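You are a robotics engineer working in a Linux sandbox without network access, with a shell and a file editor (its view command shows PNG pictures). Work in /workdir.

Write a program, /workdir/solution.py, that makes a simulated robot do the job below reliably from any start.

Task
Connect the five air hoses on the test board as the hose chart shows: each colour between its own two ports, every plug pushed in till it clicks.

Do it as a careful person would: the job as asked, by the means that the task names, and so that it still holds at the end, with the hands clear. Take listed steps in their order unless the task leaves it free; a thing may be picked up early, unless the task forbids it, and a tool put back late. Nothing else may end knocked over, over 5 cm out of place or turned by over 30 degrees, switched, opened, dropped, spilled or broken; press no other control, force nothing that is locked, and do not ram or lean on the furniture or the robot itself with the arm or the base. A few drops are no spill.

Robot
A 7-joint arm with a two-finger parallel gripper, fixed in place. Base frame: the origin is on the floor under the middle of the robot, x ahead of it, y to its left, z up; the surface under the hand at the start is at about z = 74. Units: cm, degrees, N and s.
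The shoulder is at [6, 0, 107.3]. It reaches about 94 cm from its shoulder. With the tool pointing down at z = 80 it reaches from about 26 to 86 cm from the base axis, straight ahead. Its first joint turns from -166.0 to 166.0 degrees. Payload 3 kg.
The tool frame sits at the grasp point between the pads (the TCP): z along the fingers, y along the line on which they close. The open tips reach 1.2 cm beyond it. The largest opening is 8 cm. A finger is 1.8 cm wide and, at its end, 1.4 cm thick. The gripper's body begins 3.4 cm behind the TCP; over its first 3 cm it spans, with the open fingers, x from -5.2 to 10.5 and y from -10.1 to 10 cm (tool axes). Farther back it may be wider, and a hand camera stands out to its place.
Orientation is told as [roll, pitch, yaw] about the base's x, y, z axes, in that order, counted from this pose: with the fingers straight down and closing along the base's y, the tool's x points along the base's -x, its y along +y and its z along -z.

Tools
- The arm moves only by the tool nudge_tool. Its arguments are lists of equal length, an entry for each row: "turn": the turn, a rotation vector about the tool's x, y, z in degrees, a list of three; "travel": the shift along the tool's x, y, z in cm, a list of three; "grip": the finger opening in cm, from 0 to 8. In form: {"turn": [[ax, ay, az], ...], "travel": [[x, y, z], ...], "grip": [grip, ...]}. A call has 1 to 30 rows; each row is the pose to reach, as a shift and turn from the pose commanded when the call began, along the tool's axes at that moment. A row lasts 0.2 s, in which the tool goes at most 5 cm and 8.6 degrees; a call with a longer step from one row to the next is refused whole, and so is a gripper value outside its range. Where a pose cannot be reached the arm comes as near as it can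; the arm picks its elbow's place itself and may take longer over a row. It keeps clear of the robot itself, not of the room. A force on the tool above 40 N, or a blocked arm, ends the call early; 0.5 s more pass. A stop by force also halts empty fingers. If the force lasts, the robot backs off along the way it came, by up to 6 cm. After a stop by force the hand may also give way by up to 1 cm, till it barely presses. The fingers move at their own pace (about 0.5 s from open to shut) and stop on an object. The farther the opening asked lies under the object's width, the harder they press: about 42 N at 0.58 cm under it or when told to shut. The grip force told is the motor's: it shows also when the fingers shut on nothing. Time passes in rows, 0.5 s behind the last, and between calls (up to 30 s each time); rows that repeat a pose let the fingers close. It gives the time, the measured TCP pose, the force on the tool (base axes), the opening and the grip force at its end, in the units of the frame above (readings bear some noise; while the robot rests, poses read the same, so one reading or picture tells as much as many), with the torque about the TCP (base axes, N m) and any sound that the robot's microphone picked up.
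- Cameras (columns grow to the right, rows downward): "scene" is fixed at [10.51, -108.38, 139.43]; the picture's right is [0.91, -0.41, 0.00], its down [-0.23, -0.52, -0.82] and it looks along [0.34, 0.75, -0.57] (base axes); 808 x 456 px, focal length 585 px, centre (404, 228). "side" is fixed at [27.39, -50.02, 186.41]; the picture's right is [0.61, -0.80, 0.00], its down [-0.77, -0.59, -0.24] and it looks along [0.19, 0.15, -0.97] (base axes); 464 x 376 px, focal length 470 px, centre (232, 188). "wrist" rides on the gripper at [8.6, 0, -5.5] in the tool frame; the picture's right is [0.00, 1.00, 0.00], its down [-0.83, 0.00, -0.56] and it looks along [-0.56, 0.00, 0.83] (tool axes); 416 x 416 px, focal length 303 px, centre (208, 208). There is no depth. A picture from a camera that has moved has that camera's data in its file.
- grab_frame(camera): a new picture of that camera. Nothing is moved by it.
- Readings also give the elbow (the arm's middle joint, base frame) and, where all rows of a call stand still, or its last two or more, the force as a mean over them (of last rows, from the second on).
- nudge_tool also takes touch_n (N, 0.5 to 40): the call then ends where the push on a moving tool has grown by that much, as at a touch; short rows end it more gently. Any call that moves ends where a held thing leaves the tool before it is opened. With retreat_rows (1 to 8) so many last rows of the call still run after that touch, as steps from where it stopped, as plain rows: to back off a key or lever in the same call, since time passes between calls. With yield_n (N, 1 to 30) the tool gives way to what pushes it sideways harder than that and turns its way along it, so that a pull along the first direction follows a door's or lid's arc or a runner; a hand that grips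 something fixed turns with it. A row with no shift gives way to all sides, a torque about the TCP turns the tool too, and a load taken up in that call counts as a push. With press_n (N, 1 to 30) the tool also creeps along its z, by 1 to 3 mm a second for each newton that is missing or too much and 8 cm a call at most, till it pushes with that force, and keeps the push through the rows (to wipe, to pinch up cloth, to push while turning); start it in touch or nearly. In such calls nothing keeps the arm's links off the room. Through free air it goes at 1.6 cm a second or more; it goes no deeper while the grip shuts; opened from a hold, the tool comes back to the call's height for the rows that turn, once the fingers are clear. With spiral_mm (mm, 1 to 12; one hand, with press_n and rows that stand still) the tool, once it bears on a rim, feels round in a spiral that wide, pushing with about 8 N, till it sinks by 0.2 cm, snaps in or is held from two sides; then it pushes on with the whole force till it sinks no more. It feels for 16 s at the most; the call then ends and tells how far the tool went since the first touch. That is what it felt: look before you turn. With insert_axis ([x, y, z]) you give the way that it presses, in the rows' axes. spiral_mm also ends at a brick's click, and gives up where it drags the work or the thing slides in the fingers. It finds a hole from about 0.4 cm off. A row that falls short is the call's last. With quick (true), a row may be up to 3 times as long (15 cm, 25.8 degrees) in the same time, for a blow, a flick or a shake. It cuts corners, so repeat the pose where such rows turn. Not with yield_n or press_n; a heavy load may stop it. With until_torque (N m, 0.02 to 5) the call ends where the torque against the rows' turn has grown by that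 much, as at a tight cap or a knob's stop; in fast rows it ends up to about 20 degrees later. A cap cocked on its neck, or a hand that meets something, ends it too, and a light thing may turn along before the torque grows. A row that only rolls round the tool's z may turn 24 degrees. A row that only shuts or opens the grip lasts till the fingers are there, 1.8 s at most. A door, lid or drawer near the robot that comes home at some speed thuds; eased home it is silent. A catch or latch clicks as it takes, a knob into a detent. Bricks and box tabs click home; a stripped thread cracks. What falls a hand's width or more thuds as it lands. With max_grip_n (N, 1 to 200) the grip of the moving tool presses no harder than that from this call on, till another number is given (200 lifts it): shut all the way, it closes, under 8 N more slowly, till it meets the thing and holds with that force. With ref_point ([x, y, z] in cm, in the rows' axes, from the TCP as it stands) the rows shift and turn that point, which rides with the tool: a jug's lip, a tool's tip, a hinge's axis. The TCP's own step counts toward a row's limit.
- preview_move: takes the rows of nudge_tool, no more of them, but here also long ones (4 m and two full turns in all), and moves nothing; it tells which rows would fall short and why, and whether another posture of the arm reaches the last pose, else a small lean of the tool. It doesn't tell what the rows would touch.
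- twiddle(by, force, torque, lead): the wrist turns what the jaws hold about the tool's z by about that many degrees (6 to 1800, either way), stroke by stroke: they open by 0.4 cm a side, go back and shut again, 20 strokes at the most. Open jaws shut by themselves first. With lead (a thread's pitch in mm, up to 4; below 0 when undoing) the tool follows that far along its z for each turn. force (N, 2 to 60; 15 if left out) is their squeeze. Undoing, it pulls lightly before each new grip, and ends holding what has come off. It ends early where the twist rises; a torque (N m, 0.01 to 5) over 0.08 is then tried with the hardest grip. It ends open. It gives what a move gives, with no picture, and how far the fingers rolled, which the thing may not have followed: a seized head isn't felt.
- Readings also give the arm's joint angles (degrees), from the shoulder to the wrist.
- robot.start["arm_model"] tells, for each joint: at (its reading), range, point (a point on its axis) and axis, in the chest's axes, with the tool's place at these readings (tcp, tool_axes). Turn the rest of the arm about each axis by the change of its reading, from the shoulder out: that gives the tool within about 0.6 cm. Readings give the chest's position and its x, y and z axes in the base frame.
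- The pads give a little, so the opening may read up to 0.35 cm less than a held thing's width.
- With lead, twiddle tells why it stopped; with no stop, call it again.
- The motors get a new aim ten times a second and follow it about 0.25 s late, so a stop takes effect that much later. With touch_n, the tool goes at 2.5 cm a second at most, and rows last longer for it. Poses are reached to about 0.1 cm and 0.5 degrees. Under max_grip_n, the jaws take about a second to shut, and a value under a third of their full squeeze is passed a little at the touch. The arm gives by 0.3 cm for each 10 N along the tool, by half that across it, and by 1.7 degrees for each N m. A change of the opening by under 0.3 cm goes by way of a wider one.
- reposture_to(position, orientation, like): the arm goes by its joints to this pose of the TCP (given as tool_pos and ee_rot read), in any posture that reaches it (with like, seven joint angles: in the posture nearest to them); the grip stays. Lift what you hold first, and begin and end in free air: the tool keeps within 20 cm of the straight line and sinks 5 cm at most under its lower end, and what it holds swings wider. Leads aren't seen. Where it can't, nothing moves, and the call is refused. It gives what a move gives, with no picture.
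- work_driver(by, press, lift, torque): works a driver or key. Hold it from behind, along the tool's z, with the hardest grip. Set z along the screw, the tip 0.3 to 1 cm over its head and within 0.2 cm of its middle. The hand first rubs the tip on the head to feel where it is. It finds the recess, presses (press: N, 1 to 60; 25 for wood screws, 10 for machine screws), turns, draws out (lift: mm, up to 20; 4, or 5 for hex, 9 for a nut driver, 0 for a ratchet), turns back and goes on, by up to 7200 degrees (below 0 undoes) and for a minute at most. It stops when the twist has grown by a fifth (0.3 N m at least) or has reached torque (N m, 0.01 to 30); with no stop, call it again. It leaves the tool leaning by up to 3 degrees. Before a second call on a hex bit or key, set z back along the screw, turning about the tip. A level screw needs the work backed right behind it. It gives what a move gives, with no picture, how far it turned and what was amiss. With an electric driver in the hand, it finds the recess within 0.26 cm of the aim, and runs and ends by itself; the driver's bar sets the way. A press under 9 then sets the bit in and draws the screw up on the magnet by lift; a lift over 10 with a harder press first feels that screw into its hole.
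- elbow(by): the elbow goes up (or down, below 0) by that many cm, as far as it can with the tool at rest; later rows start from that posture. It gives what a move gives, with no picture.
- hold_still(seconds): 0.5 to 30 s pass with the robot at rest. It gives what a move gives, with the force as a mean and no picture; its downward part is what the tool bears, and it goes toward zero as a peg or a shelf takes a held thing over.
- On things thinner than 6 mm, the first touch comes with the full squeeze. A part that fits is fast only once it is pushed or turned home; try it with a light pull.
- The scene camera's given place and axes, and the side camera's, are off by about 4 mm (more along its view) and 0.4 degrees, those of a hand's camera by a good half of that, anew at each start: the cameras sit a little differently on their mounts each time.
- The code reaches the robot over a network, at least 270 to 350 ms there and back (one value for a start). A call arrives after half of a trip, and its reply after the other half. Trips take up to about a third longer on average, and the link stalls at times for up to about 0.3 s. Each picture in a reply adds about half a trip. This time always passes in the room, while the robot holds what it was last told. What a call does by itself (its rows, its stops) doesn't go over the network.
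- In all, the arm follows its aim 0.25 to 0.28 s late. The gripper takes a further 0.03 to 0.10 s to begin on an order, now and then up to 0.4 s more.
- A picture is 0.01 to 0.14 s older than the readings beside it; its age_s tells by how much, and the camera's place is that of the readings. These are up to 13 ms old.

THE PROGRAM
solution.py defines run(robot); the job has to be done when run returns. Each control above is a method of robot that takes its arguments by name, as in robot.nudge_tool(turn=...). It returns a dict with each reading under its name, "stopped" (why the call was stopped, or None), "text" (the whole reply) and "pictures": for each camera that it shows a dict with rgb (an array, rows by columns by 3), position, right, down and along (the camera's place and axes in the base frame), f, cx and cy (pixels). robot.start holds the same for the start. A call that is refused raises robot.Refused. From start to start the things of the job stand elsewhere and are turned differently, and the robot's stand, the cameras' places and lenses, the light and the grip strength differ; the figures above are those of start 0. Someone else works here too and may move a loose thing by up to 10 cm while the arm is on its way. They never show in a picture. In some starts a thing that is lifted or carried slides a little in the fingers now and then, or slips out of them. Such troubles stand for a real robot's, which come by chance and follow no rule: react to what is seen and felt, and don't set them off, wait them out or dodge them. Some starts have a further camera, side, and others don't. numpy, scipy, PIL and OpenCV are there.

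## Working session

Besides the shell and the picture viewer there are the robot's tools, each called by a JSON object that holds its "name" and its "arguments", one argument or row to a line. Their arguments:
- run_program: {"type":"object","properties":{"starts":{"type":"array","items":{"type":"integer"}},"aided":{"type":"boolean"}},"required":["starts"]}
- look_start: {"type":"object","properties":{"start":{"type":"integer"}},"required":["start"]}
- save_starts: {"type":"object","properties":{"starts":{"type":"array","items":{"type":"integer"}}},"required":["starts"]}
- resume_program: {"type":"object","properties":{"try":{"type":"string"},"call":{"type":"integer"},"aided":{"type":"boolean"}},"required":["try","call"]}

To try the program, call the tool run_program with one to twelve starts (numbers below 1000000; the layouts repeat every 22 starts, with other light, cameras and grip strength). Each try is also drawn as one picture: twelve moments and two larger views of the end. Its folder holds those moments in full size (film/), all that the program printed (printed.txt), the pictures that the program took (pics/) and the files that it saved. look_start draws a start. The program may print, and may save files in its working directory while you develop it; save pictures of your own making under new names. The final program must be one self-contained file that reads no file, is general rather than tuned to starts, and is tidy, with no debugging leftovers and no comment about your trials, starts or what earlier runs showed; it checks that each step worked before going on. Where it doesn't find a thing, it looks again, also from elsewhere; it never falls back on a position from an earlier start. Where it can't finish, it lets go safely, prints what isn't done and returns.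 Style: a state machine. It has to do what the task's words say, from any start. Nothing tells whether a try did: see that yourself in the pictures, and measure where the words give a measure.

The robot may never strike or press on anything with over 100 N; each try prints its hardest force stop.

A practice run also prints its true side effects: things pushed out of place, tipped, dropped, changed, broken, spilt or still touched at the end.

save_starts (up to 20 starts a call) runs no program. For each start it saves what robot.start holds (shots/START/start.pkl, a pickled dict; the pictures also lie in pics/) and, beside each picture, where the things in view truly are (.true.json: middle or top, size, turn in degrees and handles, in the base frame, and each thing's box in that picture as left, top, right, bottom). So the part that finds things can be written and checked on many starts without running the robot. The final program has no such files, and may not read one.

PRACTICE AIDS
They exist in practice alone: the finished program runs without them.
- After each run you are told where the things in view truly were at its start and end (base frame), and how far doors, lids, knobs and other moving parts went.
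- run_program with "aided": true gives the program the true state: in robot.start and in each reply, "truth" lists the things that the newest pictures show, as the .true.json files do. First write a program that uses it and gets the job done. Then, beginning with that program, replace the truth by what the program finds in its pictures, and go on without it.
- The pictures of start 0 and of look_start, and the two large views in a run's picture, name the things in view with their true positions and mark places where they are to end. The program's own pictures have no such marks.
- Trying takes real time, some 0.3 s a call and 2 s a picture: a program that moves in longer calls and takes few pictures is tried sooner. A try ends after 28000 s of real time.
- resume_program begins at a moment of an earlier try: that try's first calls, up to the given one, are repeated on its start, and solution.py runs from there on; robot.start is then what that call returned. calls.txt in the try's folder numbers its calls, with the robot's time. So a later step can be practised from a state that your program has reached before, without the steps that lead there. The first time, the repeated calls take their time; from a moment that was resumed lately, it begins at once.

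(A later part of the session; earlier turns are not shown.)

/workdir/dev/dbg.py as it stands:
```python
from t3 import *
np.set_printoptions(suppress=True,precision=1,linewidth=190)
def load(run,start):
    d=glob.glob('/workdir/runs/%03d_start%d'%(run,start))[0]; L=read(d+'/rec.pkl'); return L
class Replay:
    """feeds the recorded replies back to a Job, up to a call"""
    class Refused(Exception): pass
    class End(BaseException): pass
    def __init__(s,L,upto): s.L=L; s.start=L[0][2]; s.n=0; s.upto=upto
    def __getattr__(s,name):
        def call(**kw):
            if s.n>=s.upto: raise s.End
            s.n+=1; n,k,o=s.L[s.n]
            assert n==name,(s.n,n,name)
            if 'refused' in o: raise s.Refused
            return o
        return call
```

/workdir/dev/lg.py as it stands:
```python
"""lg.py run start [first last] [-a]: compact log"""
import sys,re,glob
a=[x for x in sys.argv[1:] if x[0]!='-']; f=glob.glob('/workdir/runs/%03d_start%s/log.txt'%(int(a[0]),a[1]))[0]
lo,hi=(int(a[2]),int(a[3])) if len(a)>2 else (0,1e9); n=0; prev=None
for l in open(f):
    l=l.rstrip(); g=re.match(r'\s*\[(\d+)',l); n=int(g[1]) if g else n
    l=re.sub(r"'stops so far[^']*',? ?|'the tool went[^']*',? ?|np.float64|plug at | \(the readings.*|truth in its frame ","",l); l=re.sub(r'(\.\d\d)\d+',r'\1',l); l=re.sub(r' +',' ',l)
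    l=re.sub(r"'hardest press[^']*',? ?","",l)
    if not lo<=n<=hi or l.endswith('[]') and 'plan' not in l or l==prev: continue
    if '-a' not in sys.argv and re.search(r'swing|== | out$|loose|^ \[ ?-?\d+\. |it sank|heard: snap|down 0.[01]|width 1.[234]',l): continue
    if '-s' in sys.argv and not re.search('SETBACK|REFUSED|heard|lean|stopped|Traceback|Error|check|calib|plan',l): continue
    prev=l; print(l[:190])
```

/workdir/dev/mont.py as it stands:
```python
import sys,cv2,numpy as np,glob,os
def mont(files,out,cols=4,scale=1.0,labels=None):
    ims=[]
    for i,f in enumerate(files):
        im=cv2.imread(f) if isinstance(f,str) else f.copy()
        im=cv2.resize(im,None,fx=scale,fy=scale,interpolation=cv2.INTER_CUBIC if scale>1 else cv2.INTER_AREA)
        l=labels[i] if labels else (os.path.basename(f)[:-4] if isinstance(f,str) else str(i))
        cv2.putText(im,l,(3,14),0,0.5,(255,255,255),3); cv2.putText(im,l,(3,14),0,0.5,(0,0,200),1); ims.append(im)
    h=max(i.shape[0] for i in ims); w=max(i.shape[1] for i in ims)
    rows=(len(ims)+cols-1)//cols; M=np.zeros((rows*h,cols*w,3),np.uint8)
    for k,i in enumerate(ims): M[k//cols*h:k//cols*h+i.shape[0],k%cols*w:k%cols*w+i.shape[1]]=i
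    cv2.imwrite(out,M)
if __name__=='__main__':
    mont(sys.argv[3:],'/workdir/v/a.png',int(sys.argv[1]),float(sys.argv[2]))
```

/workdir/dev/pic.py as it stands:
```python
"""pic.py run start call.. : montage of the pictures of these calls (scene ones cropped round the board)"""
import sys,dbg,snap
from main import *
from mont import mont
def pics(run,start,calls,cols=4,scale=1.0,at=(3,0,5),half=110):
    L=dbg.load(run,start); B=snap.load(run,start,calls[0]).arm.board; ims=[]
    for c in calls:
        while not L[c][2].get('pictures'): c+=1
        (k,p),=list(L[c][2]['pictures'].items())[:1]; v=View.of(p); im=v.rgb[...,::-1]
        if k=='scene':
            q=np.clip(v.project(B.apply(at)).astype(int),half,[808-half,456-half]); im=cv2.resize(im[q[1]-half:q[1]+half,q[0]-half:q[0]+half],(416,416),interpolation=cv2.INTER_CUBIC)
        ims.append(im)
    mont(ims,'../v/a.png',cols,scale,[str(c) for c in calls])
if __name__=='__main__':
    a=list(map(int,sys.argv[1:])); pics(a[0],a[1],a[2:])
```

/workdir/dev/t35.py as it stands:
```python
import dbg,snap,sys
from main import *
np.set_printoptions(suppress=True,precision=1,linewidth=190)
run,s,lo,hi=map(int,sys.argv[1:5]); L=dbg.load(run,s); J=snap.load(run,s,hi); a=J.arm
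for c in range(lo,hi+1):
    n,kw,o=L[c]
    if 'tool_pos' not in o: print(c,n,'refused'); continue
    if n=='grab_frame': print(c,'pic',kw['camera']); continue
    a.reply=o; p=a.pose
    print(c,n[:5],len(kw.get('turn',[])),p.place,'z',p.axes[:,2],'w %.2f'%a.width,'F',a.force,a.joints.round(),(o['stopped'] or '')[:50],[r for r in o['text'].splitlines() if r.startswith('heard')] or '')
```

{"name": "run_program", "arguments": {
  "starts": [112,113,114,115,116,117,118,119,120,121,122,123]
}}

```text
start 112: the program ran to its end; ended at 2216 s after 816 calls; force stops 0; side effects: none; picture: runs/036_start112/film.png
truly, at the start (base frame, cm): blue air hose middle [47.1, -42.4, 74.4]; blue hose plug middle [50.8, -25.4, 74.6], turned -12.0 degrees; blue hose plug middle [43.4, -59.4, 74.6], turned -12.0 degrees; blue air hose middle [56.9, 3.2, 74.6]; blue hose plug middle [54.1, 19.9, 74.6], turned 0.0 degrees; blue hose plug middle [65.6, -11.5, 74.7], turned 42.0 degrees; red air hose middle [56.7, -43.3, 74.4]; red hose plug middle [58.1, -26.0, 74.6], turned -4.0 degrees; red hose plug middle [55.4, -60.7, 74.6], turned -4.0 degrees; yellow air hose middle [52.3, -2.5, 74.4]; yellow hose plug middle [49.1, 14.6, 74.6], turned 10.0 degrees; yellow hose plug middle [55.0, -19.7, 74.6], turned 7.0 degrees; green air hose middle [58.9, 7.0, 74.3]; green hose plug middle [58.5, 24.4, 74.6], turned 0.0 degrees; green hose plug middle [58.8, -10.4, 74.7], turned -4.0 degrees
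truly, at the end (base frame, cm): blue air hose middle [40.8, -0.8, 86.1]; blue hose plug middle [41.5, -9.0, 80.4], turned -108.0 degrees; blue hose plug middle [41.5, -1.0, 80.0], turned -30.0 degrees; blue air hose middle [32.4, -2.9, 89.0]; blue hose plug middle [32.0, -9.0, 80.4], turned 159.0 degrees; blue hose plug middle [32.0, -1.0, 80.0], turned 37.0 degrees; red air hose middle [42.4, -24.1, 84.2]; red hose plug middle [41.5, -13.5, 80.4], turned 179.0 degrees; red hose plug middle [41.5, -27.8, 80.8], turned 119.0 degrees; yellow air hose middle [44.5, -26.5, 86.8]; yellow hose plug middle [41.5, -35.2, 80.9], turned 159.0 degrees; yellow hose plug middle [41.5, -18.0, 80.4], turned -151.0 degrees; green air hose middle [34.3, -22.7, 88.0]; green hose plug middle [32.0, -28.8, 80.8], turned -80.0 degrees; green hose plug middle [32.0, -13.5, 80.4], turned 31.0 degrees
PUSH P: cannot get at the blue plug at [18.6 34.7  0.6]
PUSH P: the arm stopped short: stopped in row 5: the held thing left the tool; the commanded pose is now the measured one
PUSH P: cannot get at the blue plug at [16.6 38.8  0.6]
PUSH P: cannot get at the blue plug at [18.3 34.2  0.6]
PUSH B: the arm stopped short: stopped in row 7: the held thing left the tool; the commanded pose is now the measured one
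All five hoses are connected.

start 113: the program ran to its end; ended at 1111 s after 370 calls; force stops 0; side effects: none; picture: runs/036_start113/film.png
truly, at the start (base frame, cm): blue air hose middle [51.3, 33.2, 74.4]; blue hose plug middle [38.8, 45.2, 74.6], turned 46.0 degrees; blue hose plug middle [63.9, 21.2, 74.6], turned 46.0 degrees; blue air hose middle [26.4, 66.3, 74.4]; blue hose plug middle [14.0, 78.6, 74.6], turned 45.0 degrees; blue hose plug middle [38.7, 54.1, 74.6], turned 45.0 degrees; red air hose middle [60.6, 36.2, 74.4]; red hose plug middle [45.7, 45.2, 74.6], turned 59.0 degrees; red hose plug middle [75.5, 27.3, 74.6], turned 59.0 degrees; yellow air hose middle [36.7, 60.1, 74.4]; yellow hose plug middle [23.4, 71.2, 74.6], turned 50.0 degrees; yellow hose plug middle [50.1, 49.0, 74.6], turned 50.0 degrees; green air hose middle [31.6, 70.8, 74.4]; green hose plug middle [18.8, 82.6, 74.6], turned 47.0 degrees; green hose plug middle [44.4, 59.0, 74.6], turned 47.0 degrees
truly, at the end (base frame, cm): blue air hose middle [20.8, 54.2, 86.7]; blue hose plug middle [25.1, 47.8, 80.4], turned -75.0 degrees; blue hose plug middle [19.4, 53.4, 80.0], turned -23.0 degrees; blue air hose middle [13.9, 45.6, 88.9]; blue hose plug middle [12.8, 46.8, 80.0], turned -85.0 degrees; blue hose plug middle [18.4, 41.0, 80.4], turned -19.0 degrees; red air hose middle [36.5, 38.2, 84.2]; red hose plug middle [38.4, 34.4, 80.8], turned -43.0 degrees; red hose plug middle [28.3, 44.5, 80.4], turned 78.0 degrees; yellow air hose middle [36.9, 35.7, 89.0]; yellow hose plug middle [31.5, 41.4, 80.4], turned 50.0 degrees; yellow hose plug middle [43.6, 29.2, 80.8], turned -39.0 degrees; green air hose middle [29.0, 33.1, 88.7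]; green hose plug middle [32.4, 27.0, 80.8], turned -35.0 degrees; green hose plug middle [21.6, 37.9, 80.4], turned 76.0 degrees
LIFT UP: the arm stopped short: stopped in row 3: the held thing left the tool; the commanded pose is now the measured one
All five hoses are connected.

start 114: the program ran to its end; ended at 1331 s after 411 calls; force stops 0; side effects: none; picture: runs/036_start114/film.png
truly, at the start (base frame, cm): blue air hose middle [75.5, 3.9, 74.4]; blue hose plug middle [66.1, 18.6, 74.6], turned 33.0 degrees; blue hose plug middle [84.8, -10.8, 74.6], turned 33.0 degrees; blue air hose middle [47.2, 44.7, 74.4]; blue hose plug middle [34.9, 57.1, 74.6], turned 45.0 degrees; blue hose plug middle [59.5, 32.4, 74.6], turned 45.0 degrees; red air hose middle [84.0, 7.0, 74.4]; red hose plug middle [74.9, 21.9, 74.6], turned 32.0 degrees; red hose plug middle [93.1, -7.8, 74.6], turned 32.0 degrees; yellow air hose middle [40.0, 40.3, 74.4]; yellow hose plug middle [25.2, 49.4, 74.6], turned 58.0 degrees; yellow hose plug middle [54.9, 31.2, 74.6], turned 58.0 degrees; green air hose middle [49.0, 50.6, 74.4]; green hose plug middle [37.7, 63.8, 74.6], turned 40.0 degrees; green hose plug middle [60.2, 37.3, 74.6], turned 40.0 degrees
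truly, at the end (base frame, cm): blue air hose middle [41.0, 32.0, 86.8]; blue hose plug middle [46.3, 26.5, 80.4], turned -72.0 degrees; blue hose plug middle [40.7, 32.1, 80.0], turned 16.0 degrees; blue air hose middle [35.3, 24.4, 89.0]; blue hose plug middle [39.6, 19.8, 80.4], turned 159.0 degrees; blue hose plug middle [34.0, 25.5, 80.0], turned 95.0 degrees; red air hose middle [57.5, 16.8, 84.3]; red hose plug middle [49.5, 23.3, 80.4], turned -104.0 degrees; red hose plug middle [59.6, 13.2, 80.8], turned 119.0 degrees; yellow air hose middle [61.3, 14.4, 87.9]; yellow hose plug middle [64.8, 8.0, 80.8], turned -161.0 degrees; yellow hose plug middle [52.7, 20.1, 80.4], turned -135.0 degrees; green air hose middle [46.6, 10.9, 89.0]; green hose plug middle [53.6, 5.8, 80.8], turned -62.0 degrees; green hose plug middle [42.7, 16.6, 80.4], turned 49.0 degrees
All five hoses are connected.

start 115: the program ran to its end; ended at 1086 s after 362 calls; force stops 0; side effects: none; picture: runs/036_start115/film.png
truly, at the start (base frame, cm): blue air hose middle [46.7, 55.1, 74.4]; blue hose plug middle [29.3, 55.2, 74.6], turned 90.0 degrees; blue hose plug middle [64.1, 55.0, 74.6], turned 90.0 degrees; blue air hose middle [-4.3, 58.2, 74.4]; blue hose plug middle [-21.7, 58.5, 74.6], turned 89.0 degrees; blue hose plug middle [13.1, 57.9, 74.6], turned 89.0 degrees; red air hose middle [39.0, 60.1, 74.4]; red hose plug middle [21.6, 60.0, 74.6], turned 90.0 degrees; red hose plug middle [56.4, 60.2, 74.6], turned 90.0 degrees; yellow air hose middle [3.3, 54.2, 74.4]; yellow hose plug middle [-14.0, 52.6, 74.6], turned 95.0 degrees; yellow hose plug middle [20.6, 55.7, 74.6], turned 95.0 degrees; green air hose middle [9.1, 64.9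, 74.4]; green hose plug middle [-8.2, 65.5, 74.6], turned 88.0 degrees; green hose plug middle [26.5, 64.3, 74.6], turned 88.0 degrees; hose chart middle [33.8, 81.8, 87.3], turned -12.0 degrees
truly, at the end (base frame, cm): blue air hose middle [6.3, 46.7, 86.9]; blue hose plug middle [6.0, 46.5, 80.0], turned -120.0 degrees; blue hose plug middle [14.0, 46.5, 80.4], turned 179.0 degrees; blue air hose middle [7.8, 36.7, 89.0]; blue hose plug middle [6.0, 37.0, 80.0], turned -42.0 degrees; blue hose plug middle [14.0, 37.0, 80.4], turned 27.0 degrees; red air hose middle [28.7, 47.7, 83.2]; red hose plug middle [32.8, 46.5, 80.8], turned 4.0 degrees; red hose plug middle [18.5, 46.5, 80.4], turned 116.0 degrees; yellow air hose middle [32.6, 45.3, 88.3]; yellow hose plug middle [40.2, 46.5, 80.8], turned -27.0 degrees; yellow hose plug middle [23.0, 46.5, 80.4], turned 91.0 degrees; green air hose middle [27.0, 39.2, 88.5]; green hose plug middle [33.8, 37.0, 80.8], turned 38.0 degrees; green hose plug middle [18.5, 37.0, 80.4], turned 137.0 degrees
All five hoses are connected.

start 116: the program ran to its end; ended at 1537 s after 588 calls; force stops 0; side effects: none; picture: runs/036_start116/film.png
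truly, at the start (base frame, cm): blue air hose middle [67.5, 15.5, 74.4]; blue hose plug middle [57.1, 29.5, 74.6], turned 37.0 degrees; blue hose plug middle [77.9, 1.6, 74.6], turned 37.0 degrees; blue air hose middle [38.6, 52.0, 74.4]; blue hose plug middle [26.4, 64.4, 74.6], turned 45.0 degrees; blue hose plug middle [50.8, 39.6, 74.6], turned 45.0 degrees; red air hose middle [74.7, 23.4, 74.4]; red hose plug middle [62.1, 35.4, 74.6], turned 47.0 degrees; red hose plug middle [87.4, 11.5, 74.6], turned 47.0 degrees; yellow air hose middle [32.6, 50.1, 74.4]; yellow hose plug middle [19.8, 62.0, 74.6], turned 47.0 degrees; yellow hose plug middle [45.3, 38.3, 74.6], turned 47.0 degrees; green air hose middle [44.6, 56.2, 74.4]; green hose plug middle [34.9, 70.7, 74.6], turned 34.0 degrees; green hose plug middle [54.3, 41.7, 74.6], turned 34.0 degrees
truly, at the end (base frame, cm): blue air hose middle [33.6, 38.8, 86.1]; blue hose plug middle [39.3, 33.6, 80.4], turned -46.0 degrees; blue hose plug middle [33.6, 39.2, 80.0], turned 24.0 degrees; blue air hose middle [28.3, 31.3, 89.0]; blue hose plug middle [26.9, 32.6, 80.0], turned -56.0 degrees; blue hose plug middle [32.5, 26.9, 80.4], turned -20.0 degrees; red air hose middle [50.4, 24.2, 83.3]; red hose plug middle [42.5, 30.4, 80.4], turned -134.0 degrees; red hose plug middle [52.5, 20.3, 80.8], turned 148.0 degrees; yellow air hose middle [54.2, 21.0, 86.5]; yellow hose plug middle [57.7, 15.1, 80.8], turned -35.0 degrees; yellow hose plug middle [45.6, 27.2, 80.4], turned 17.0 degrees; green air hose middle [43.7, 18.8, 88.1]; green hose plug middle [46.5, 12.9, 80.8], turned -33.0 degrees; green hose plug middle [35.7, 23.7, 80.4], turned 76.0 degrees
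PUSH P: cannot get at the blue plug at [12.8 40.8  0.6]
PUSH P: found no blue plug that the hand can get at
PUSH B: the arm stopped short: stopped in row 4: the held thing left the tool; the commanded pose is now the measured one
All five hoses are connected.

start 117: the program ran to its end; ended at 1780 s after 578 calls; force stops 0; side effects: none; picture: runs/036_start117/film.png
truly, at the start (base frame, cm): blue air hose middle [51.4, -45.5, 74.4]; blue hose plug middle [50.9, -28.1, 74.6], turned 2.0 degrees; blue hose plug middle [52.0, -62.9, 74.6], turned 2.0 degrees; blue air hose middle [57.7, -8.8, 74.4]; blue hose plug middle [55.7, 8.5, 74.6], turned 7.0 degrees; blue hose plug middle [59.7, -26.1, 74.6], turned 7.0 degrees; red air hose middle [55.4, -47.1, 74.4]; red hose plug middle [55.3, -29.7, 74.6], turned 0.0 degrees; red hose plug middle [55.5, -64.5, 74.6], turned 0.0 degrees; yellow air hose middle [50.4, -4.5, 74.4]; yellow hose plug middle [49.6, 12.9, 74.6], turned 3.0 degrees; yellow hose plug middle [51.3, -21.9, 74.6], turned 3.0 degrees; green air hose middle [59.2, 5.1, 74.4]; green hose plug middle [58.5, 22.5, 74.6], turned 2.0 degrees; green hose plug middle [60.0, -12.3, 74.6], turned 2.0 degrees
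truly, at the end (base frame, cm): blue air hose middle [41.6, -5.9, 86.3]; blue hose plug middle [41.6, -14.0, 80.4], turned -93.0 degrees; blue hose plug middle [41.5, -6.0, 80.0], turned -33.0 degrees; blue air hose middle [32.3, -8.3, 89.3]; blue hose plug middle [32.0, -14.0, 80.4], turned 115.0 degrees; blue hose plug middle [32.0, -5.9, 80.0], turned 63.0 degrees; red air hose middle [43.0, -26.5, 87.4]; red hose plug middle [41.5, -32.8, 80.8], turned -89.0 degrees; red hose plug middle [41.5, -18.5, 80.4], turned 31.0 degrees; yellow air hose middle [43.8, -33.4, 87.6]; yellow hose plug middle [41.5, -40.2, 80.8], turned 148.0 degrees; yellow hose plug middle [41.6, -23.0, 80.4], turned 148.0 degrees; green air hose middle [33.9, -27.4, 88.5]; green hose plug middle [32.0, -33.8, 80.8], turned -80.0 degrees; green hose plug middle [32.0, -18.5, 80.4], turned 31.0 degrees
PUSHER IN: the arm stopped short: stopped in row 4: the held thing left the tool; the commanded pose is now the measured one
LIFT P: cannot get at the blue plug at [19.2 32.9  0.6]
AIR 2: cannot get at the blue plug at [18.8 20.2  1. ]
PUSH P: the arm stopped short: stopped in row 3: the held thing left the tool; the commanded pose is now the measured one
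PUSH P: cannot get at the blue plug at [ 9.2 43.7  0.9]
All five hoses are connected.

start 118: the program ran to its end; ended at 3165 s after 1270 calls; force stops 0; side effects: none; picture: runs/036_start118/film.png
truly, at the start (base frame, cm): blue air hose middle [49.9, 53.3, 74.4]; blue hose plug middle [32.8, 56.0, 74.6], turned 83.0 degrees; blue hose plug middle [66.9, 49.2, 74.6], turned 73.0 degrees; blue air hose middle [6.4, 61.0, 74.4]; blue hose plug middle [-11.0, 61.0, 74.6], turned 90.0 degrees; blue hose plug middle [23.9, 61.0, 74.6], turned 90.0 degrees; red air hose middle [61.0, 54.5, 74.4]; red hose plug middle [44.1, 58.9, 74.6], turned 75.0 degrees; red hose plug middle [77.8, 49.9, 74.6], turned 75.0 degrees; yellow air hose middle [9.2, 56.9, 74.4]; yellow hose plug middle [-8.2, 56.6, 74.6], turned 91.0 degrees; yellow hose plug middle [26.6, 57.2, 74.6], turned 91.0 degrees; green air hose middle [5.3, 65.4, 74.4]; green hose plug middle [-12.1, 66.2, 74.6], turned 87.0 degrees; green hose plug middle [22.6, 64.6, 74.6], turned 87.0 degrees
truly, at the end (base frame, cm): blue air hose middle [11.1, 47.2, 86.8]; blue hose plug middle [11.1, 46.5, 80.0], turned -120.0 degrees; blue hose plug middle [19.0, 46.5, 80.4], turned 149.0 degrees; blue air hose middle [12.7, 37.1, 89.0]; blue hose plug middle [19.0, 37.0, 80.4], turned -156.0 degrees; blue hose plug middle [11.0, 37.0, 80.0], turned 138.0 degrees; red air hose middle [43.8, 47.3, 80.7]; red hose plug middle [37.9, 46.5, 80.9], turned 2.0 degrees; red hose plug middle [54.0, 40.3, 74.9], turned 99.0 degrees; yellow air hose middle [4.2, 52.7, 75.0]; yellow hose plug middle [-9.6, 55.0, 74.7], turned 13.0 degrees; yellow hose plug middle [14.4, 61.9, 74.6], turned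 -4.0 degrees; green air hose middle [32.5, 38.9, 88.4]; green hose plug middle [38.8, 37.0, 80.8], turned 7.0 degrees; green hose plug middle [23.5, 37.0, 80.4], turned 122.0 degrees
PUSH A: the fingers met something on their way to the red plug at [ 13.7 -34.3   1. ]
PUSH A: the arm stopped short: stopped in row 9: the held thing left the tool; the commanded pose is now the measured one
PUSH A: the plug is not in its port
PUSH A: the red plug at [14.9 -5.6  2.1] is no longer there
PUSH A: the fingers missed the red hose at [ 16.3 -11.5   7.3]
PUSH A: the fingers missed the red hose at [ 15.  -11.8   3.9]
PUSH A: the arm stopped short: stopped in row 13: the force on the tool changed by as much as was asked; the commanded pose now lies on the row's line, as far along as the tool got
PUSH A: the plug sits badly in the fingers
PUSH A: the plug sits badly in the fingers
PUSHER IN: the plug is not in its port
PUSHER IN: cannot get at the yellow plug at [ 12.6 -20.7   1.4]
PUSHER IN: the yellow plug at [17.  47.   1.4] is no longer there
PUSHER IN: cannot get at the yellow plug at [ 9.5 41.7  0.6]
PUSHER IN: found no yellow plug that the hand can get at
PUSHER IN: found no yellow plug that the hand can get at
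PUSHER IN: found no yellow plug that the hand can get at
PUSH A: found no red plug that the hand can get at
Not done: no latched plug in PUSHER IN, PUSH A, PUSH B

start 119: the program ran to its end; ended at 1394 s after 509 calls; force stops 0; side effects: none; picture: runs/036_start119/film.png
truly, at the start (base frame, cm): blue air hose middle [67.8, 29.7, 74.5]; blue hose plug middle [51.3, 32.2, 74.7], turned 93.0 degrees; blue hose plug middle [82.7, 21.2, 74.6], turned 51.0 degrees; blue air hose middle [29.0, 62.7, 74.4]; blue hose plug middle [16.2, 74.4, 74.6], turned 48.0 degrees; blue hose plug middle [41.9, 51.0, 74.6], turned 48.0 degrees; red air hose middle [63.5, 30.1, 74.4]; red hose plug middle [50.1, 41.0, 74.6], turned 56.0 degrees; red hose plug middle [75.7, 17.7, 74.6], turned 42.0 degrees; yellow air hose middle [29.8, 55.6, 74.4]; yellow hose plug middle [17.1, 67.5, 74.6], turned 47.0 degrees; yellow hose plug middle [42.6, 43.8, 74.6], turned 47.0 degrees; green air hose middle [44.9, 56.6, 74.4]; green hose plug middle [34.1, 70.3, 74.6], turned 39.0 degrees; green hose plug middle [55.7, 43.0, 74.6], turned 39.0 degrees; hose chart middle [62.4, 59.8, 87.3], turned -37.0 degrees
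truly, at the end (base frame, cm): blue air hose middle [26.9, 46.5, 86.5]; blue hose plug middle [32.2, 40.7, 80.4], turned -77.0 degrees; blue hose plug middle [26.5, 46.3, 80.0], turned 16.0 degrees; blue air hose middle [21.2, 38.2, 89.1]; blue hose plug middle [25.5, 33.9, 80.4], turned 154.0 degrees; blue hose plug middle [19.7, 39.6, 80.0], turned 123.0 degrees; red air hose middle [43.4, 31.1, 83.4]; red hose plug middle [35.4, 37.4, 80.4], turned -110.0 degrees; red hose plug middle [45.5, 27.4, 80.8], turned 136.0 degrees; yellow air hose middle [46.4, 27.8, 87.8]; yellow hose plug middle [50.7, 22.1, 80.8], turned -29.0 degrees; yellow hose plug middle [38.6, 34.3, 80.4], turned 76.0 degrees; green air hose middle [36.5, 26.3, 88.4]; green hose plug middle [28.6, 30.7, 80.4], turned -104.0 degrees; green hose plug middle [39.4, 19.9, 80.9], turned 172.0 degrees
LIFT UP: found no green plug that the hand can get at
LIFT UP: found no green plug that the hand can get at
PUSH P: the arm stopped short: stopped in row 3: the held thing left the tool; the commanded pose is now the measured one
All five hoses are connected.

start 120: the program ran to its end; ended at 1409 s after 482 calls; force stops 0; side effects: none; picture: runs/036_start120/film.png
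truly, at the start (base frame, cm): blue air hose middle [56.3, 53.8, 74.4]; blue hose plug middle [39.3, 57.2, 74.6], turned 79.0 degrees; blue hose plug middle [73.4, 50.5, 74.6], turned 79.0 degrees; blue air hose middle [8.0, 60.2, 74.4]; blue hose plug middle [-9.3, 59.6, 74.6], turned 92.0 degrees; blue hose plug middle [25.4, 60.7, 74.7], turned 86.0 degrees; red air hose middle [52.7, 64.4, 74.4]; red hose plug middle [35.7, 68.0, 74.6], turned 78.0 degrees; red hose plug middle [69.7, 60.8, 74.6], turned 78.0 degrees; yellow air hose middle [14.8, 59.3, 74.4]; yellow hose plug middle [-2.3, 55.8, 74.6], turned 101.0 degrees; yellow hose plug middle [31.8, 63.0, 74.6], turned 102.0 degrees; green air hose middle [7.0, 69.6, 74.4]; green hose plug middle [-9.8, 74.3, 74.6], turned 74.0 degrees; green hose plug middle [23.7, 64.9, 74.6], turned 74.0 degrees
truly, at the end (base frame, cm): blue air hose middle [11.8, 47.7, 86.4]; blue hose plug middle [11.0, 46.5, 80.0], turned -119.0 degrees; blue hose plug middle [19.0, 46.6, 80.4], turned 179.0 degrees; blue air hose middle [12.9, 37.2, 89.1]; blue hose plug middle [19.1, 37.0, 80.4], turned -156.0 degrees; blue hose plug middle [11.0, 37.1, 80.0], turned 137.0 degrees; red air hose middle [34.1, 47.6, 83.7]; red hose plug middle [37.8, 46.5, 80.8], turned 1.0 degrees; red hose plug middle [23.6, 46.5, 80.4], turned 120.0 degrees; yellow air hose middle [38.4, 47.5, 87.4]; yellow hose plug middle [45.2, 46.5, 80.8], turned 6.0 degrees; yellow hose plug middle [28.0, 46.5, 80.4], turned 117.0 degrees; green air hose middle [32.5, 39.1, 88.3]; green hose plug middle [38.8, 37.0, 80.8], turned 10.0 degrees; green hose plug middle [23.5, 37.0, 80.4], turned 118.0 degrees
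PUSH P: cannot get at the blue plug at [17.5 38.2  0.6]
PUSH P: cannot get at the blue plug at [17.5 38.2  0.6]
All five hoses are connected.

start 121: the program ran to its end; ended at 1594 s after 530 calls; force stops 0; side effects: none; picture: runs/036_start121/film.png
truly, at the start (base frame, cm): blue air hose middle [51.6, -49.9, 74.4]; blue hose plug middle [51.5, -32.5, 74.6], turned 0.0 degrees; blue hose plug middle [51.7, -67.3, 74.6], turned 0.0 degrees; blue air hose middle [64.7, -12.6, 74.4]; blue hose plug middle [66.4, 4.7, 74.6], turned -6.0 degrees; blue hose plug middle [62.9, -29.9, 74.6], turned -6.0 degrees; red air hose middle [57.8, -50.9, 74.4]; red hose plug middle [58.9, -33.6, 74.6], turned -4.0 degrees; red hose plug middle [56.8, -68.3, 74.6], turned -4.0 degrees; yellow air hose middle [52.1, -7.9, 74.4]; yellow hose plug middle [50.1, 9.4, 74.6], turned 7.0 degrees; yellow hose plug middle [54.2, -25.1, 74.6], turned 7.0 degrees; green air hose middle [60.6, 0.4, 74.4]; green hose plug middle [59.9, 17.8, 74.6], turned 2.0 degrees; green hose plug middle [61.3, -17.0, 74.6], turned 2.0 degrees; hose chart middle [79.9, -33.3, 87.3], turned -82.0 degrees
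truly, at the end (base frame, cm): blue air hose middle [42.6, -5.8, 85.6]; blue hose plug middle [41.5, -14.0, 80.4], turned -149.0 degrees; blue hose plug middle [41.5, -6.0, 80.0], turned -30.0 degrees; blue air hose middle [30.1, -6.3, 87.2]; blue hose plug middle [32.1, -5.9, 80.0], turned 164.0 degrees; blue hose plug middle [32.0, -14.0, 80.4], turned -5.0 degrees; red air hose middle [42.7, -28.0, 83.0]; red hose plug middle [41.5, -32.8, 80.8], turned -85.0 degrees; red hose plug middle [41.4, -18.6, 80.4], turned 60.0 degrees; yellow air hose middle [43.1, -32.9, 87.7]; yellow hose plug middle [41.5, -40.2, 80.8], turned -51.0 degrees; yellow hose plug middle [41.5, -23.0, 80.4], turned 30.0 degrees; green air hose middle [33.9, -27.5, 88.4]; green hose plug middle [32.0, -33.8, 80.8], turned -81.0 degrees; green hose plug middle [32.0, -18.5, 80.4], turned 26.0 degrees
LIFT P: the arm stopped short: stopped in row 5: the held thing left the tool; the commanded pose is now the measured one
AIR 2: the plug sits badly in the fingers
LIFT A: the arm stopped short: stopped in row 2: the held thing left the tool; the commanded pose is now the measured one
PUSH A: cannot get at the red plug at [ 17.7 -32.1   0.9]
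PUSH A: the arm stopped short: stopped in row 3: the held thing left the tool; the commanded pose is now the measured one
PUSH A: the arm stopped short: stopped in row 7: the held thing left the tool; the commanded pose is now the measured one
All five hoses are connected.

start 122: the program ran to its end; ended at 1093 s after 354 calls; force stops 0; side effects: none; picture: runs/036_start122/film.png
truly, at the start (base frame, cm): blue air hose middle [68.7, 11.8, 74.4]; blue hose plug middle [59.0, 26.2, 74.6], turned 34.0 degrees; blue hose plug middle [78.4, -2.7, 74.6], turned 34.0 degrees; blue air hose middle [40.7, 51.2, 74.4]; blue hose plug middle [28.3, 63.3, 74.6], turned 46.0 degrees; blue hose plug middle [53.2, 39.0, 74.6], turned 46.0 degrees; red air hose middle [74.4, 19.8, 74.4]; red hose plug middle [63.2, 33.1, 74.6], turned 40.0 degrees; red hose plug middle [85.7, 6.5, 74.6], turned 40.0 degrees; yellow air hose middle [40.8, 42.8, 74.4]; yellow hose plug middle [27.6, 54.2, 74.6], turned 49.0 degrees; yellow hose plug middle [53.9, 31.4, 74.6], turned 49.0 degrees; green air hose middle [50.6, 49.3, 74.4]; green hose plug middle [37.0, 60.2, 74.6], turned 51.0 degrees; green hose plug middle [64.2, 38.5, 74.6], turned 51.0 degrees
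truly, at the end (base frame, cm): blue air hose middle [33.8, 39.2, 86.2]; blue hose plug middle [39.2, 33.6, 80.4], turned -50.0 degrees; blue hose plug middle [33.6, 39.2, 80.0], turned 12.0 degrees; blue air hose middle [28.1, 31.1, 89.0]; blue hose plug middle [26.8, 32.5, 80.0], turned -53.0 degrees; blue hose plug middle [32.5, 26.8, 80.4], turned -22.0 degrees; red air hose middle [50.6, 24.2, 83.4]; red hose plug middle [52.5, 20.3, 80.8], turned -42.0 degrees; red hose plug middle [42.5, 30.3, 80.4], turned 79.0 degrees; yellow air hose middle [54.4, 21.2, 87.6]; yellow hose plug middle [57.8, 15.1, 80.8], turned -177.0 degrees; yellow hose plug middle [45.6, 27.2, 80.4], turned -165.0 degrees; green air hose middle [43.4, 18.7, 88.4]; green hose plug middle [46.5, 12.9, 80.8], turned -33.0 degrees; green hose plug middle [35.7, 23.6, 80.4], turned 79.0 degrees
All five hoses are connected.

start 123: the program ran to its end; ended at 1370 s after 476 calls; force stops 0; side effects: none; picture: runs/036_start123/film.png
truly, at the start (base frame, cm): blue air hose middle [51.1, -47.8, 74.4]; blue hose plug middle [50.7, -30.4, 74.6], turned 1.0 degrees; blue hose plug middle [51.5, -65.2, 74.6], turned 1.0 degrees; blue air hose middle [54.7, -4.7, 74.4]; blue hose plug middle [55.4, 12.7, 74.6], turned -2.0 degrees; blue hose plug middle [54.1, -22.1, 74.6], turned -2.0 degrees; red air hose middle [63.2, -43.0, 74.4]; red hose plug middle [59.7, -26.0, 74.6], turned 12.0 degrees; red hose plug middle [66.7, -60.0, 74.6], turned 12.0 degrees; yellow air hose middle [50.4, -0.4, 74.4]; yellow hose plug middle [50.8, 17.0, 74.6], turned -1.0 degrees; yellow hose plug middle [50.1, -17.8, 74.6], turned -1.0 degrees; green air hose middle [61.5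, -1.4, 74.4]; green hose plug middle [63.8, 15.8, 74.6], turned -8.0 degrees; green hose plug middle [59.2, -18.7, 74.6], turned -8.0 degrees
truly, at the end (base frame, cm): blue air hose middle [41.8, -5.7, 85.8]; blue hose plug middle [41.4, -14.0, 80.4], turned -110.0 degrees; blue hose plug middle [41.5, -6.0, 80.0], turned -43.0 degrees; blue air hose middle [32.0, -7.8, 89.0]; blue hose plug middle [32.0, -6.0, 80.0], turned -106.0 degrees; blue hose plug middle [32.0, -14.0, 80.4], turned -64.0 degrees; red air hose middle [42.9, -27.9, 82.8]; red hose plug middle [41.4, -18.6, 80.4], turned -119.0 degrees; red hose plug middle [41.5, -32.8, 80.8], turned 90.0 degrees; yellow air hose middle [42.2, -33.0, 87.6]; yellow hose plug middle [41.5, -40.2, 80.8], turned -83.0 degrees; yellow hose plug middle [41.6, -23.0, 80.4], turned 0.0 degrees; green air hose middle [34.0, -27.7, 88.2]; green hose plug middle [32.0, -18.5, 80.4], turned -133.0 degrees; green hose plug middle [32.0, -33.8, 80.8], turned 103.0 degrees
AIR 2: the arm stopped short: stopped in row 4: the held thing left the tool; the commanded pose is now the measured one
PUSH P: the arm stopped short: stopped in row 25: the held thing left the tool; the commanded pose is now the measured one
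All five hoses are connected.
```

```bash
cd /workdir/dev; export OMP_NUM_THREADS=1; grep -n "PUSH A" ../runs/036_start118/log.txt | head -2; python lg.py 36 118 330 900 | cut -c1-210
```

```text
217:[320] == find_plug 1023.3 PUSH A
221:[326] == inspect 1032.8 PUSH A
[331] close [ 13.75 -34.34 1.05] -57.0 19.5 0.96 0.0 True
[331] grasp 6.66 0.0 0 50.0 [-0.45 0. 0.96] [ 0. -1. 0.] 3.2
[333] down 0.33 [ 0.3 -0.5 1. ]
[334] SETBACK the fingers met something on their way to the red [ 13.7 -34.3 1. ]
[344] plan ['red [ 13.7 -34.3 1. ]'] ('red [ 13.7 -34.3 1. ]', (3.6), (6.66)) []
[349] close [ 13.74 -34.35 1.03] -57.5 19.0 0.96 0.0 True
[349] grasp 6.66 0.0 0 50.0 [-0.45 0. 0.96] [ 0. -1. 0.] 3.2
[353] held -0.14 -0.14 1.39
 [354 nudge_tool t=1100.4] ['stopped in row 9: the held thing left the tool; the commanded pose is now the measured one']
[355] SETBACK the arm stopped short: stopped in row 9: the held thing left the tool; the commanded pose is now the measured one
[364] plan ['red [ 19.1 -30.3 1. ]'] ('red [ 19.1 -30.3 1. ]', (6.0), (8.33)) []
[369] close [ 19.06 -30.37 0.98] -35.8 17.4 0.96 0.0 True
[369] grasp 11.33 0.0 12 55.0 [-0.45 0. 0.96] [ 0. -1. 0.] 2.3
[373] held -0.2 -0.33 1.36
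[375] held -0.22 -0.33 1.36
[377] pushed [-0.1 0.01 1.36] aside -0.10 tip 0.00 tail -0.26 True [-0.5 -0. 6.9] 1171.0
[381] stands [0. 0. 1.19] 0.96
 [382 nudge_tool t=1180.9] ["stopped in row 4: the force on the tool changed by as much as was asked; the commanded pose now lies on the row's line, as far along as the tool got"]
 [384 nudge_tool t=1184.2] ["stopped in row 2: the force on the tool changed by as much as was asked; the commanded pose now lies on the row's line, as far along as the tool got"]
 [386 nudge_tool t=1187.9] ['heard: pop', "stopped in row 2: the force on the tool changed by as much as was asked; the commanded pose now lies on the row's line, as far along as the tool go
 [388 nudge_tool t=1192.1] ["stopped in row 3: the force on the tool changed by as much as was asked; the commanded pose now lies on the row's line, as far along as the tool got"]
 [390 nudge_tool t=1195.1] ["stopped in row 2: the force on the tool changed by as much as was asked; the commanded pose now lies on the row's line, as far along as the tool got"]
[405] check PUSHER IN 1.14 0.94
[405] check LIFT UP 1.05 0.9
[405] check LIFT P 0.98 0.8
[405] check AIR 2 1.11 0.85
[405] check LIFT A 1.01 0.9
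[405] check PUSHER OUT 1.22 0.91
[405] check AIR 1 1.04 0.77
[405] check PUSH P 1.04 0.85
[405] check PUSH A -5.19 0.0
[420] plan [] None []
[443] plan ['red [14.9 -5.6 2.1]'] ('red [14.9 -5.6 2.1]', (-7.7), (4.66)) []
[449] SETBACK the red [14.9 -5.6 2.1] is no longer there
[459] plan ['red [ 11.2 -17.4 1.2]'] None []
[474] plan ['red [ 11.2 -17.4 1.2]'] None []
[497] plan ['red [ 11.1 -17.4 1.1]'] None []
[509] arch [(18.70, [14.3, -9.7, 12.8], -7, 31), (16.70, [16.1, -10.0, 11.9], -13, 27), (14.70, [17.5, -10.6, 10.7], -48, 56), (12.70, [17.5, -11.2, 8.8], -147, 65), (10.70, [16.3, -11.5, 7.
[514] close [ 16.29 -11.53 7.29] -174.5 47.3 0.0 10.70 True
[514] grasp 9.56 0.0 0 53.0 [0. 0. 0.2] [ 0. -1. 0.] 3.2
[516] down 0.2 [-1.1 0.6 -0.6]
[517] width 0.01 26.3
[518] SETBACK the fingers missed the red hose at [ 16.3 -11.5 7.3]
[528] plan ['red [ 11.2 -18.6 0.6]'] None []
[543] plan ['red [ 11.2 -18.5 0.9]'] None []
[565] plan ['red [ 11.2 -18.5 0.8]'] None []
[577] arch [(18.70, [14.8, -9.0, 11.0], -7, 40), (16.70, [16.3, -9.3, 9.7], -9, 36), (14.70, [17.7, -9.7, 8.4], -48, 58), (12.70, [17.6, -10.5, 6.6], -140, 59), (10.70, [16.4, -11.1, 5.1], -
[582] close [ 15.02 -11.78 3.87] -143.0 35.5 0.0 8.70 True
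[582] grasp 8.9 0.0 0 64.0 [0. 0. 0.2] [ 0. -1. 0.] 3.2
[585] width 0.0 25.6
[586] SETBACK the fingers missed the red hose at [ 15. -11.8 3.9]
[596] plan ['red [ 13.6 -17.6 0.6]'] ('red [ 13.6 -17.6 0.6]', (-7.5), (5.0)) ['red [ -3.7 -32.3 0.6]']
[601] close [ 13.5 -17.59 0.65] -47.4 0.0 0.95 0.0 True
[601] grasp 25.0 0.0 0 90.0 [0. 0. 0.75] [ 0. -1. 0.] 3.2
[601] in the way yellow
[611] plan ['yellow [ 28.8 -26.4 0.6]'] None []
[617] plan ['red [ 13.5 -17.6 0.6]'] ('red [ 13.5 -17.6 0.6]', (-7.5), (5.0)) ['red [ -3.7 -32.3 0.6]']
[622] close [ 13.47 -17.59 0.65] -48.1 0.0 0.94 0.0 True
[622] grasp 25.0 0.0 0 90.0 [0. 0. 0.75] [ 0. -1. 0.] 3.2
 [626 nudge_tool t=1619.1] ["stopped in row 13: the force on the tool changed by as much as was asked; the commanded pose now lies on the row's line, as far along as the tool got"]
[627] SETBACK the arm stopped short: stopped in row 13: the force on the tool changed by as much as was asked; the commanded pose now lies on the row's line, as far along as the tool got
 [629 nudge_tool t=1632.4] ["stopped in row 8: the force on the tool changed by as much as was asked; the commanded pose now lies on the row's line, as far along as the tool got"]
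[639] plan ['red [ 13.5 -17.6 0.6]'] ('red [ 13.5 -17.6 0.6]', (20.5), (33.0)) ['red [ -3.7 -32.3 0.6]']
[644] close [ 12.78 -17.72 0.81] -38.4 7.8 0.94 0.0 True
[644] grasp 25.0 0.0 0 90.0 [0. 0. 0.75] [ 0. -1. 0.] 3.2
 [652 nudge_tool t=1717.8] ["stopped in row 10: the force on the tool changed by as much as was asked; the commanded pose now lies on the row's line, as far along as the tool got"]
 [654 nudge_tool t=1721.9] ["stopped in row 2: the force on the tool changed by as much as was asked; the commanded pose now lies on the row's line, as far along as the tool got"]
 [656 nudge_tool t=1725.1] ["stopped in row 2: the force on the tool changed by as much as was asked; the commanded pose now lies on the row's line, as far along as the tool got"]
 [658 nudge_tool t=1728.3] ["stopped in row 2: the force on the tool changed by as much as was asked; the commanded pose now lies on the row's line, as far along as the tool got"]
 [661 nudge_tool t=1733.3] ['heard: thud']
[666] plan ['red [ -0.5 -24.9 0.9]'] ('red [ -0.5 -24.9 0.9]', (-8.9), (3.33)) ['red [ -3.7 -32.3 0.6]']
[671] close [ -0.48 -24.82 1.05] -100.5 19.5 0.95 0.0 True
[671] grasp 3.33 0.0 0 75.0 [-0.45 0. 0.9 ] [ 0. -1. 0.] 3.2
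 [676 nudge_tool t=1775.7] ["stopped in row 7: the force on the tool changed by as much as was asked; the commanded pose now lies on the row's line, as far along as the tool got"]
[686] plan ['red [ 1.5 -25.5 1. ]'] ('red [ 1.5 -25.5 1. ]', (5.1), (8.0)) []
[691] close [ 1.51 -25.43 1.09] -93.6 20.7 0.96 0.0 True
[691] grasp 4.66 0.0 12 42.0 [-0.45 0. 0.96] [ 0. -1. 0.] 3.2
[696] held -0.96 None 1.2
[697] SETBACK the plug sits badly in the fingers
[707] plan ['red [ 1.5 -25.4 1.1]'] ('red [ 1.5 -25.4 1.1]', (0.3), (4.66)) []
[712] close [ 1.54 -25.45 1.09] -93.6 18.5 0.96 0.0 True
[712] grasp 4.66 0.0 12 42.0 [-0.45 0. 0.96] [ 0. -1. 0.] 2.3
[717] held -0.96 None 1.23
[718] SETBACK the plug sits badly in the fingers
[728] plan ['red [ 1.5 -25.5 1.1]'] ('red [ 1.5 -25.5 1.1]', (10.6), (17.66)) ['red [ -3.7 -32.3 0.6]']
[733] close [ 1.66 -25.43 1.14] -91.8 21.9 0.95 0.0 True
[733] grasp 1.66 0.0 0 60.0 [-0.45 0. 0.96] [ 0. -1. 0.] 3.2
[735] down 0.23 [0.2 1.1 0.2]
[748] plan ['red [ -2.7 -24. 1.1]'] ('red [ -2.7 -24. 1.1]', (-8.8), (3.33)) ['red [ -3.7 -32.3 0.6]']
[753] close [ -2.68 -24. 1.26] -113.4 23.1 0.97 0.0 True
[753] grasp 21.66 0.0 0 60.0 [-0.45 0. 0.96] [ 0. -1. 0.] 3.2
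 [763 nudge_tool t=2001.7] ['heard: pop']
[768] plan ['red [ 0.5 -25.2 1. ]'] ('red [ 0.5 -25.2 1. ]', (6.5), (19.33)) ['red [ -3.7 -32.3 0.6]']
[773] close [ 0.47 -25.14 1.19] -98.7 23.4 0.96 0.0 True
[773] grasp 3.33 0.0 0 75.0 [-0.45 0. 0.9 ] [ 0. -1. 0.] 3.2
[794] check PUSHER IN 3.75 0.41
[794] check LIFT UP 1.07 0.89
[794] check LIFT P 0.96 0.8
[794] check AIR 2 1.09 0.86
[794] check LIFT A 1.04 0.9
[794] check PUSHER OUT 1.21 0.94
[794] check AIR 1 1.04 0.79
[794] check PUSH P 0.97 0.86
[809] plan ['yellow [ -9.3 -28.7 0.6]', 'yellow [ 12.7 -20.7 1.4]'] ('yellow [ 12.7 -20.7 1.4]', (1.0), (3.0)) []
[814] close [ 12.62 -20.74 1.38] -34.8 29.1 0.96 0.0 True
[815] SETBACK cannot get at the yellow [ 12.6 -20.7 1.4]
[828] plan ['yellow [ -9.3 -28.7 0.6]', 'yellow [ 12.6 -20.7 1.4]'] ('yellow [ -9.3 -28.7 0.6]', (-10.0), (1.66)) ['yellow [12. 40. 0.6]']
[833] close [ -9.4 -28.82 0.65] 136.4 0.0 0.97 0.0 True
[833] grasp 0.0 0.0 0 45.0 [-0.45 0. 0.96] [ 0. -1. 0.] 3.2
[856] plan ['yellow [13.4 38.5 0.6]', 'yellow [22.5 20.3 1. ]'] ('yellow [13.4 38.5 0.6]', (-5.5), (1.66)) ['yellow [12. 40. 0.6]']
[861] close [13.27 38.46 0.65] 37.0 0.0 0.97 0.0 True
[861] grasp 3.33 0.0 0 75.0 [-0.45 0. 0.9 ] [ 0. -1. 0.] 2.3
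[885] plan ['yellow [12.1 39.2 0.6]'] ('yellow hose at [ 8.6 35. 0.2]', (-1.7), (9.83)) ['yellow [12. 40. 0.6]']
[891] close [ 8.72 34.97 0.25] 60.4 0.0 0.97 5.5 True
[891] grasp 13.83 0.0 0 90.0 [0. 0. 1.1] [ 0.8 -0.6 0. ] 4.7
[895] width 0.39 33.3
```

```bash
cd /workdir/dev; export OMP_NUM_THREADS=1; python t35.py 36 118 370 394 | cut -c1-200; python -c "
import pic
pic.pics(36,118,[355,360,369,375,381,391,392,393],cols=4,scale=0.9,half=80,at=(6,-5,8))"
```

```text
370 nudge 8 [ 19.2 -31.    3.9] z [ 0.3 -0.  -0.9] w 2.29 F [-0.2  0.2  0.1] [  42.   66.    8.   63.    9.   36. -192.]  
371 nudge 7 [ 18.9 -30.5   2. ] z [ 0.3 -0.  -0.9] w 2.29 F [-0.2  0.4  1.2] [  42.   67.    7.   63.   12.   34. -193.]  
372 nudge 3 [ 18.9 -30.5   2. ] z [ 0.3 -0.  -0.9] w 1.36 F [-0.  -0.1 -0.1] [  42.   67.    7.   63.   12.   34. -193.]  
373 grab_frame refused
374 nudge 26 [5.9 6.4 9.6] z [-0.8  0.  -0.6] w 1.36 F [ 0.1 -0.2 -0.1] [  70.   46.    6.   89.  -15.  100. -188.]  
375 grab_frame refused
376 nudge 5 [6.  5.8 8.2] z [-0.9  0.  -0.5] w 1.36 F [ 0.4 -0.1 -0.1] [  70.   50.    6.   84.  -16.  104. -188.]  
377 nudge 3 [6.  6.  6.7] z [-0.9 -0.  -0.5] w 1.36 F [-0.5 -0.   6.9] [  71.   53.    6.   82.  -17.  105. -188.] stopped in row 3: it sank and bears again, or is h ['heard: snap']
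378 nudge 3 [6.  6.  6.7] z [-0.9 -0.  -0.5] w 2.55 F [ 0.  -0.1  0. ] [  71.   53.    6.   82.  -17.  105. -188.]  
379 nudge 5 [ 5.8  6.  12.5] z [-0.9 -0.  -0.5] w 2.55 F [-0.1  0.4 -1.9] [  70.   47.    8.   84.  -17.  109. -188.]  
380 nudge 3 [ 5.9  6.  12.5] z [-0.9 -0.  -0.5] w 5.05 F [-0.1  0.  -0.4] [  70.   47.    8.   84.  -17.  109. -188.]  
381 grab_frame refused
382 nudge 8 [ 6.   6.  19.9] z [-0.9 -0.  -0.5] w 5.05 F [ 0.7  0.3 -3.5] [  70.   40.    8.   84.  -17.  116. -190.] stopped in row 4: the force on the tool changed by 
383 nudge 3 [ 6.1  6.  19.9] z [-0.9 -0.  -0.5] w 5.05 F [ 0.   0.2 -3.1] [  70.   40.    8.   83.  -17.  116. -190.]  
384 nudge 9 [ 7.   6.1 20.9] z [-0.9 -0.  -0.5] w 5.05 F [-1.   0.1 -4. ] [  70.   42.    8.   80.  -17.  118. -190.] stopped in row 2: the force on the tool changed by 
385 nudge 3 [ 7.   6.1 20.8] z [-0.9  0.  -0.5] w 7.93 F [-0.1  0.4 -4.5] [  70.   41.    8.   80.  -17.  118. -191.]  
386 nudge 5 [ 7.5  6.1 21.4] z [-0.9  0.  -0.5] w 7.96 F [ 0.3 -0.6 -0.4] [  70.   42.    8.   78.  -17.  120. -191.] stopped in row 2: the force on the tool changed by ['heard: pop']
387 nudge 3 [ 7.4  6.1 21.3] z [-0.9 -0.  -0.5] w 7.96 F [-0.  -0.1 -0.4] [  70.   42.    8.   78.  -17.  120. -190.]  
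388 nudge 8 [10.1  6.  23.6] z [-0.9  0.  -0.5] w 8.01 F [-0.4 -2.5 -3.7] [  71.   47.    9.   66.  -18.  126. -192.] stopped in row 3: the force on the tool changed by 
389 nudge 3 [10.1  6.  23.6] z [-0.9  0.  -0.5] w 8.01 F [-0.8 -3.  -3.9] [  71.   47.    9.   66.  -18.  126. -192.]  
390 nudge 7 [10.   5.9 24. ] z [-0.9  0.  -0.5] w 8.01 F [-1.3 -5.2 -5.8] [  71.   47.    9.   66.  -18.  126. -192.] stopped in row 2: the force on the tool changed by 
391 nudge 3 [10.1  5.9 23.9] z [-0.9  0.  -0.5] w 8.01 F [-1.3 -4.5 -6.5] [  71.   47.    9.   66.  -18.  127. -192.]  
392 grab_frame refused
393 grab_frame refused
394 repos 0 [  0.5 -25.   35.2] z [-0.1  0.1 -1. ] w 7.95 F [-0.4  0.1 -0.2] [  39.   20.    2.   87.   -1.   79. -132.]  
```

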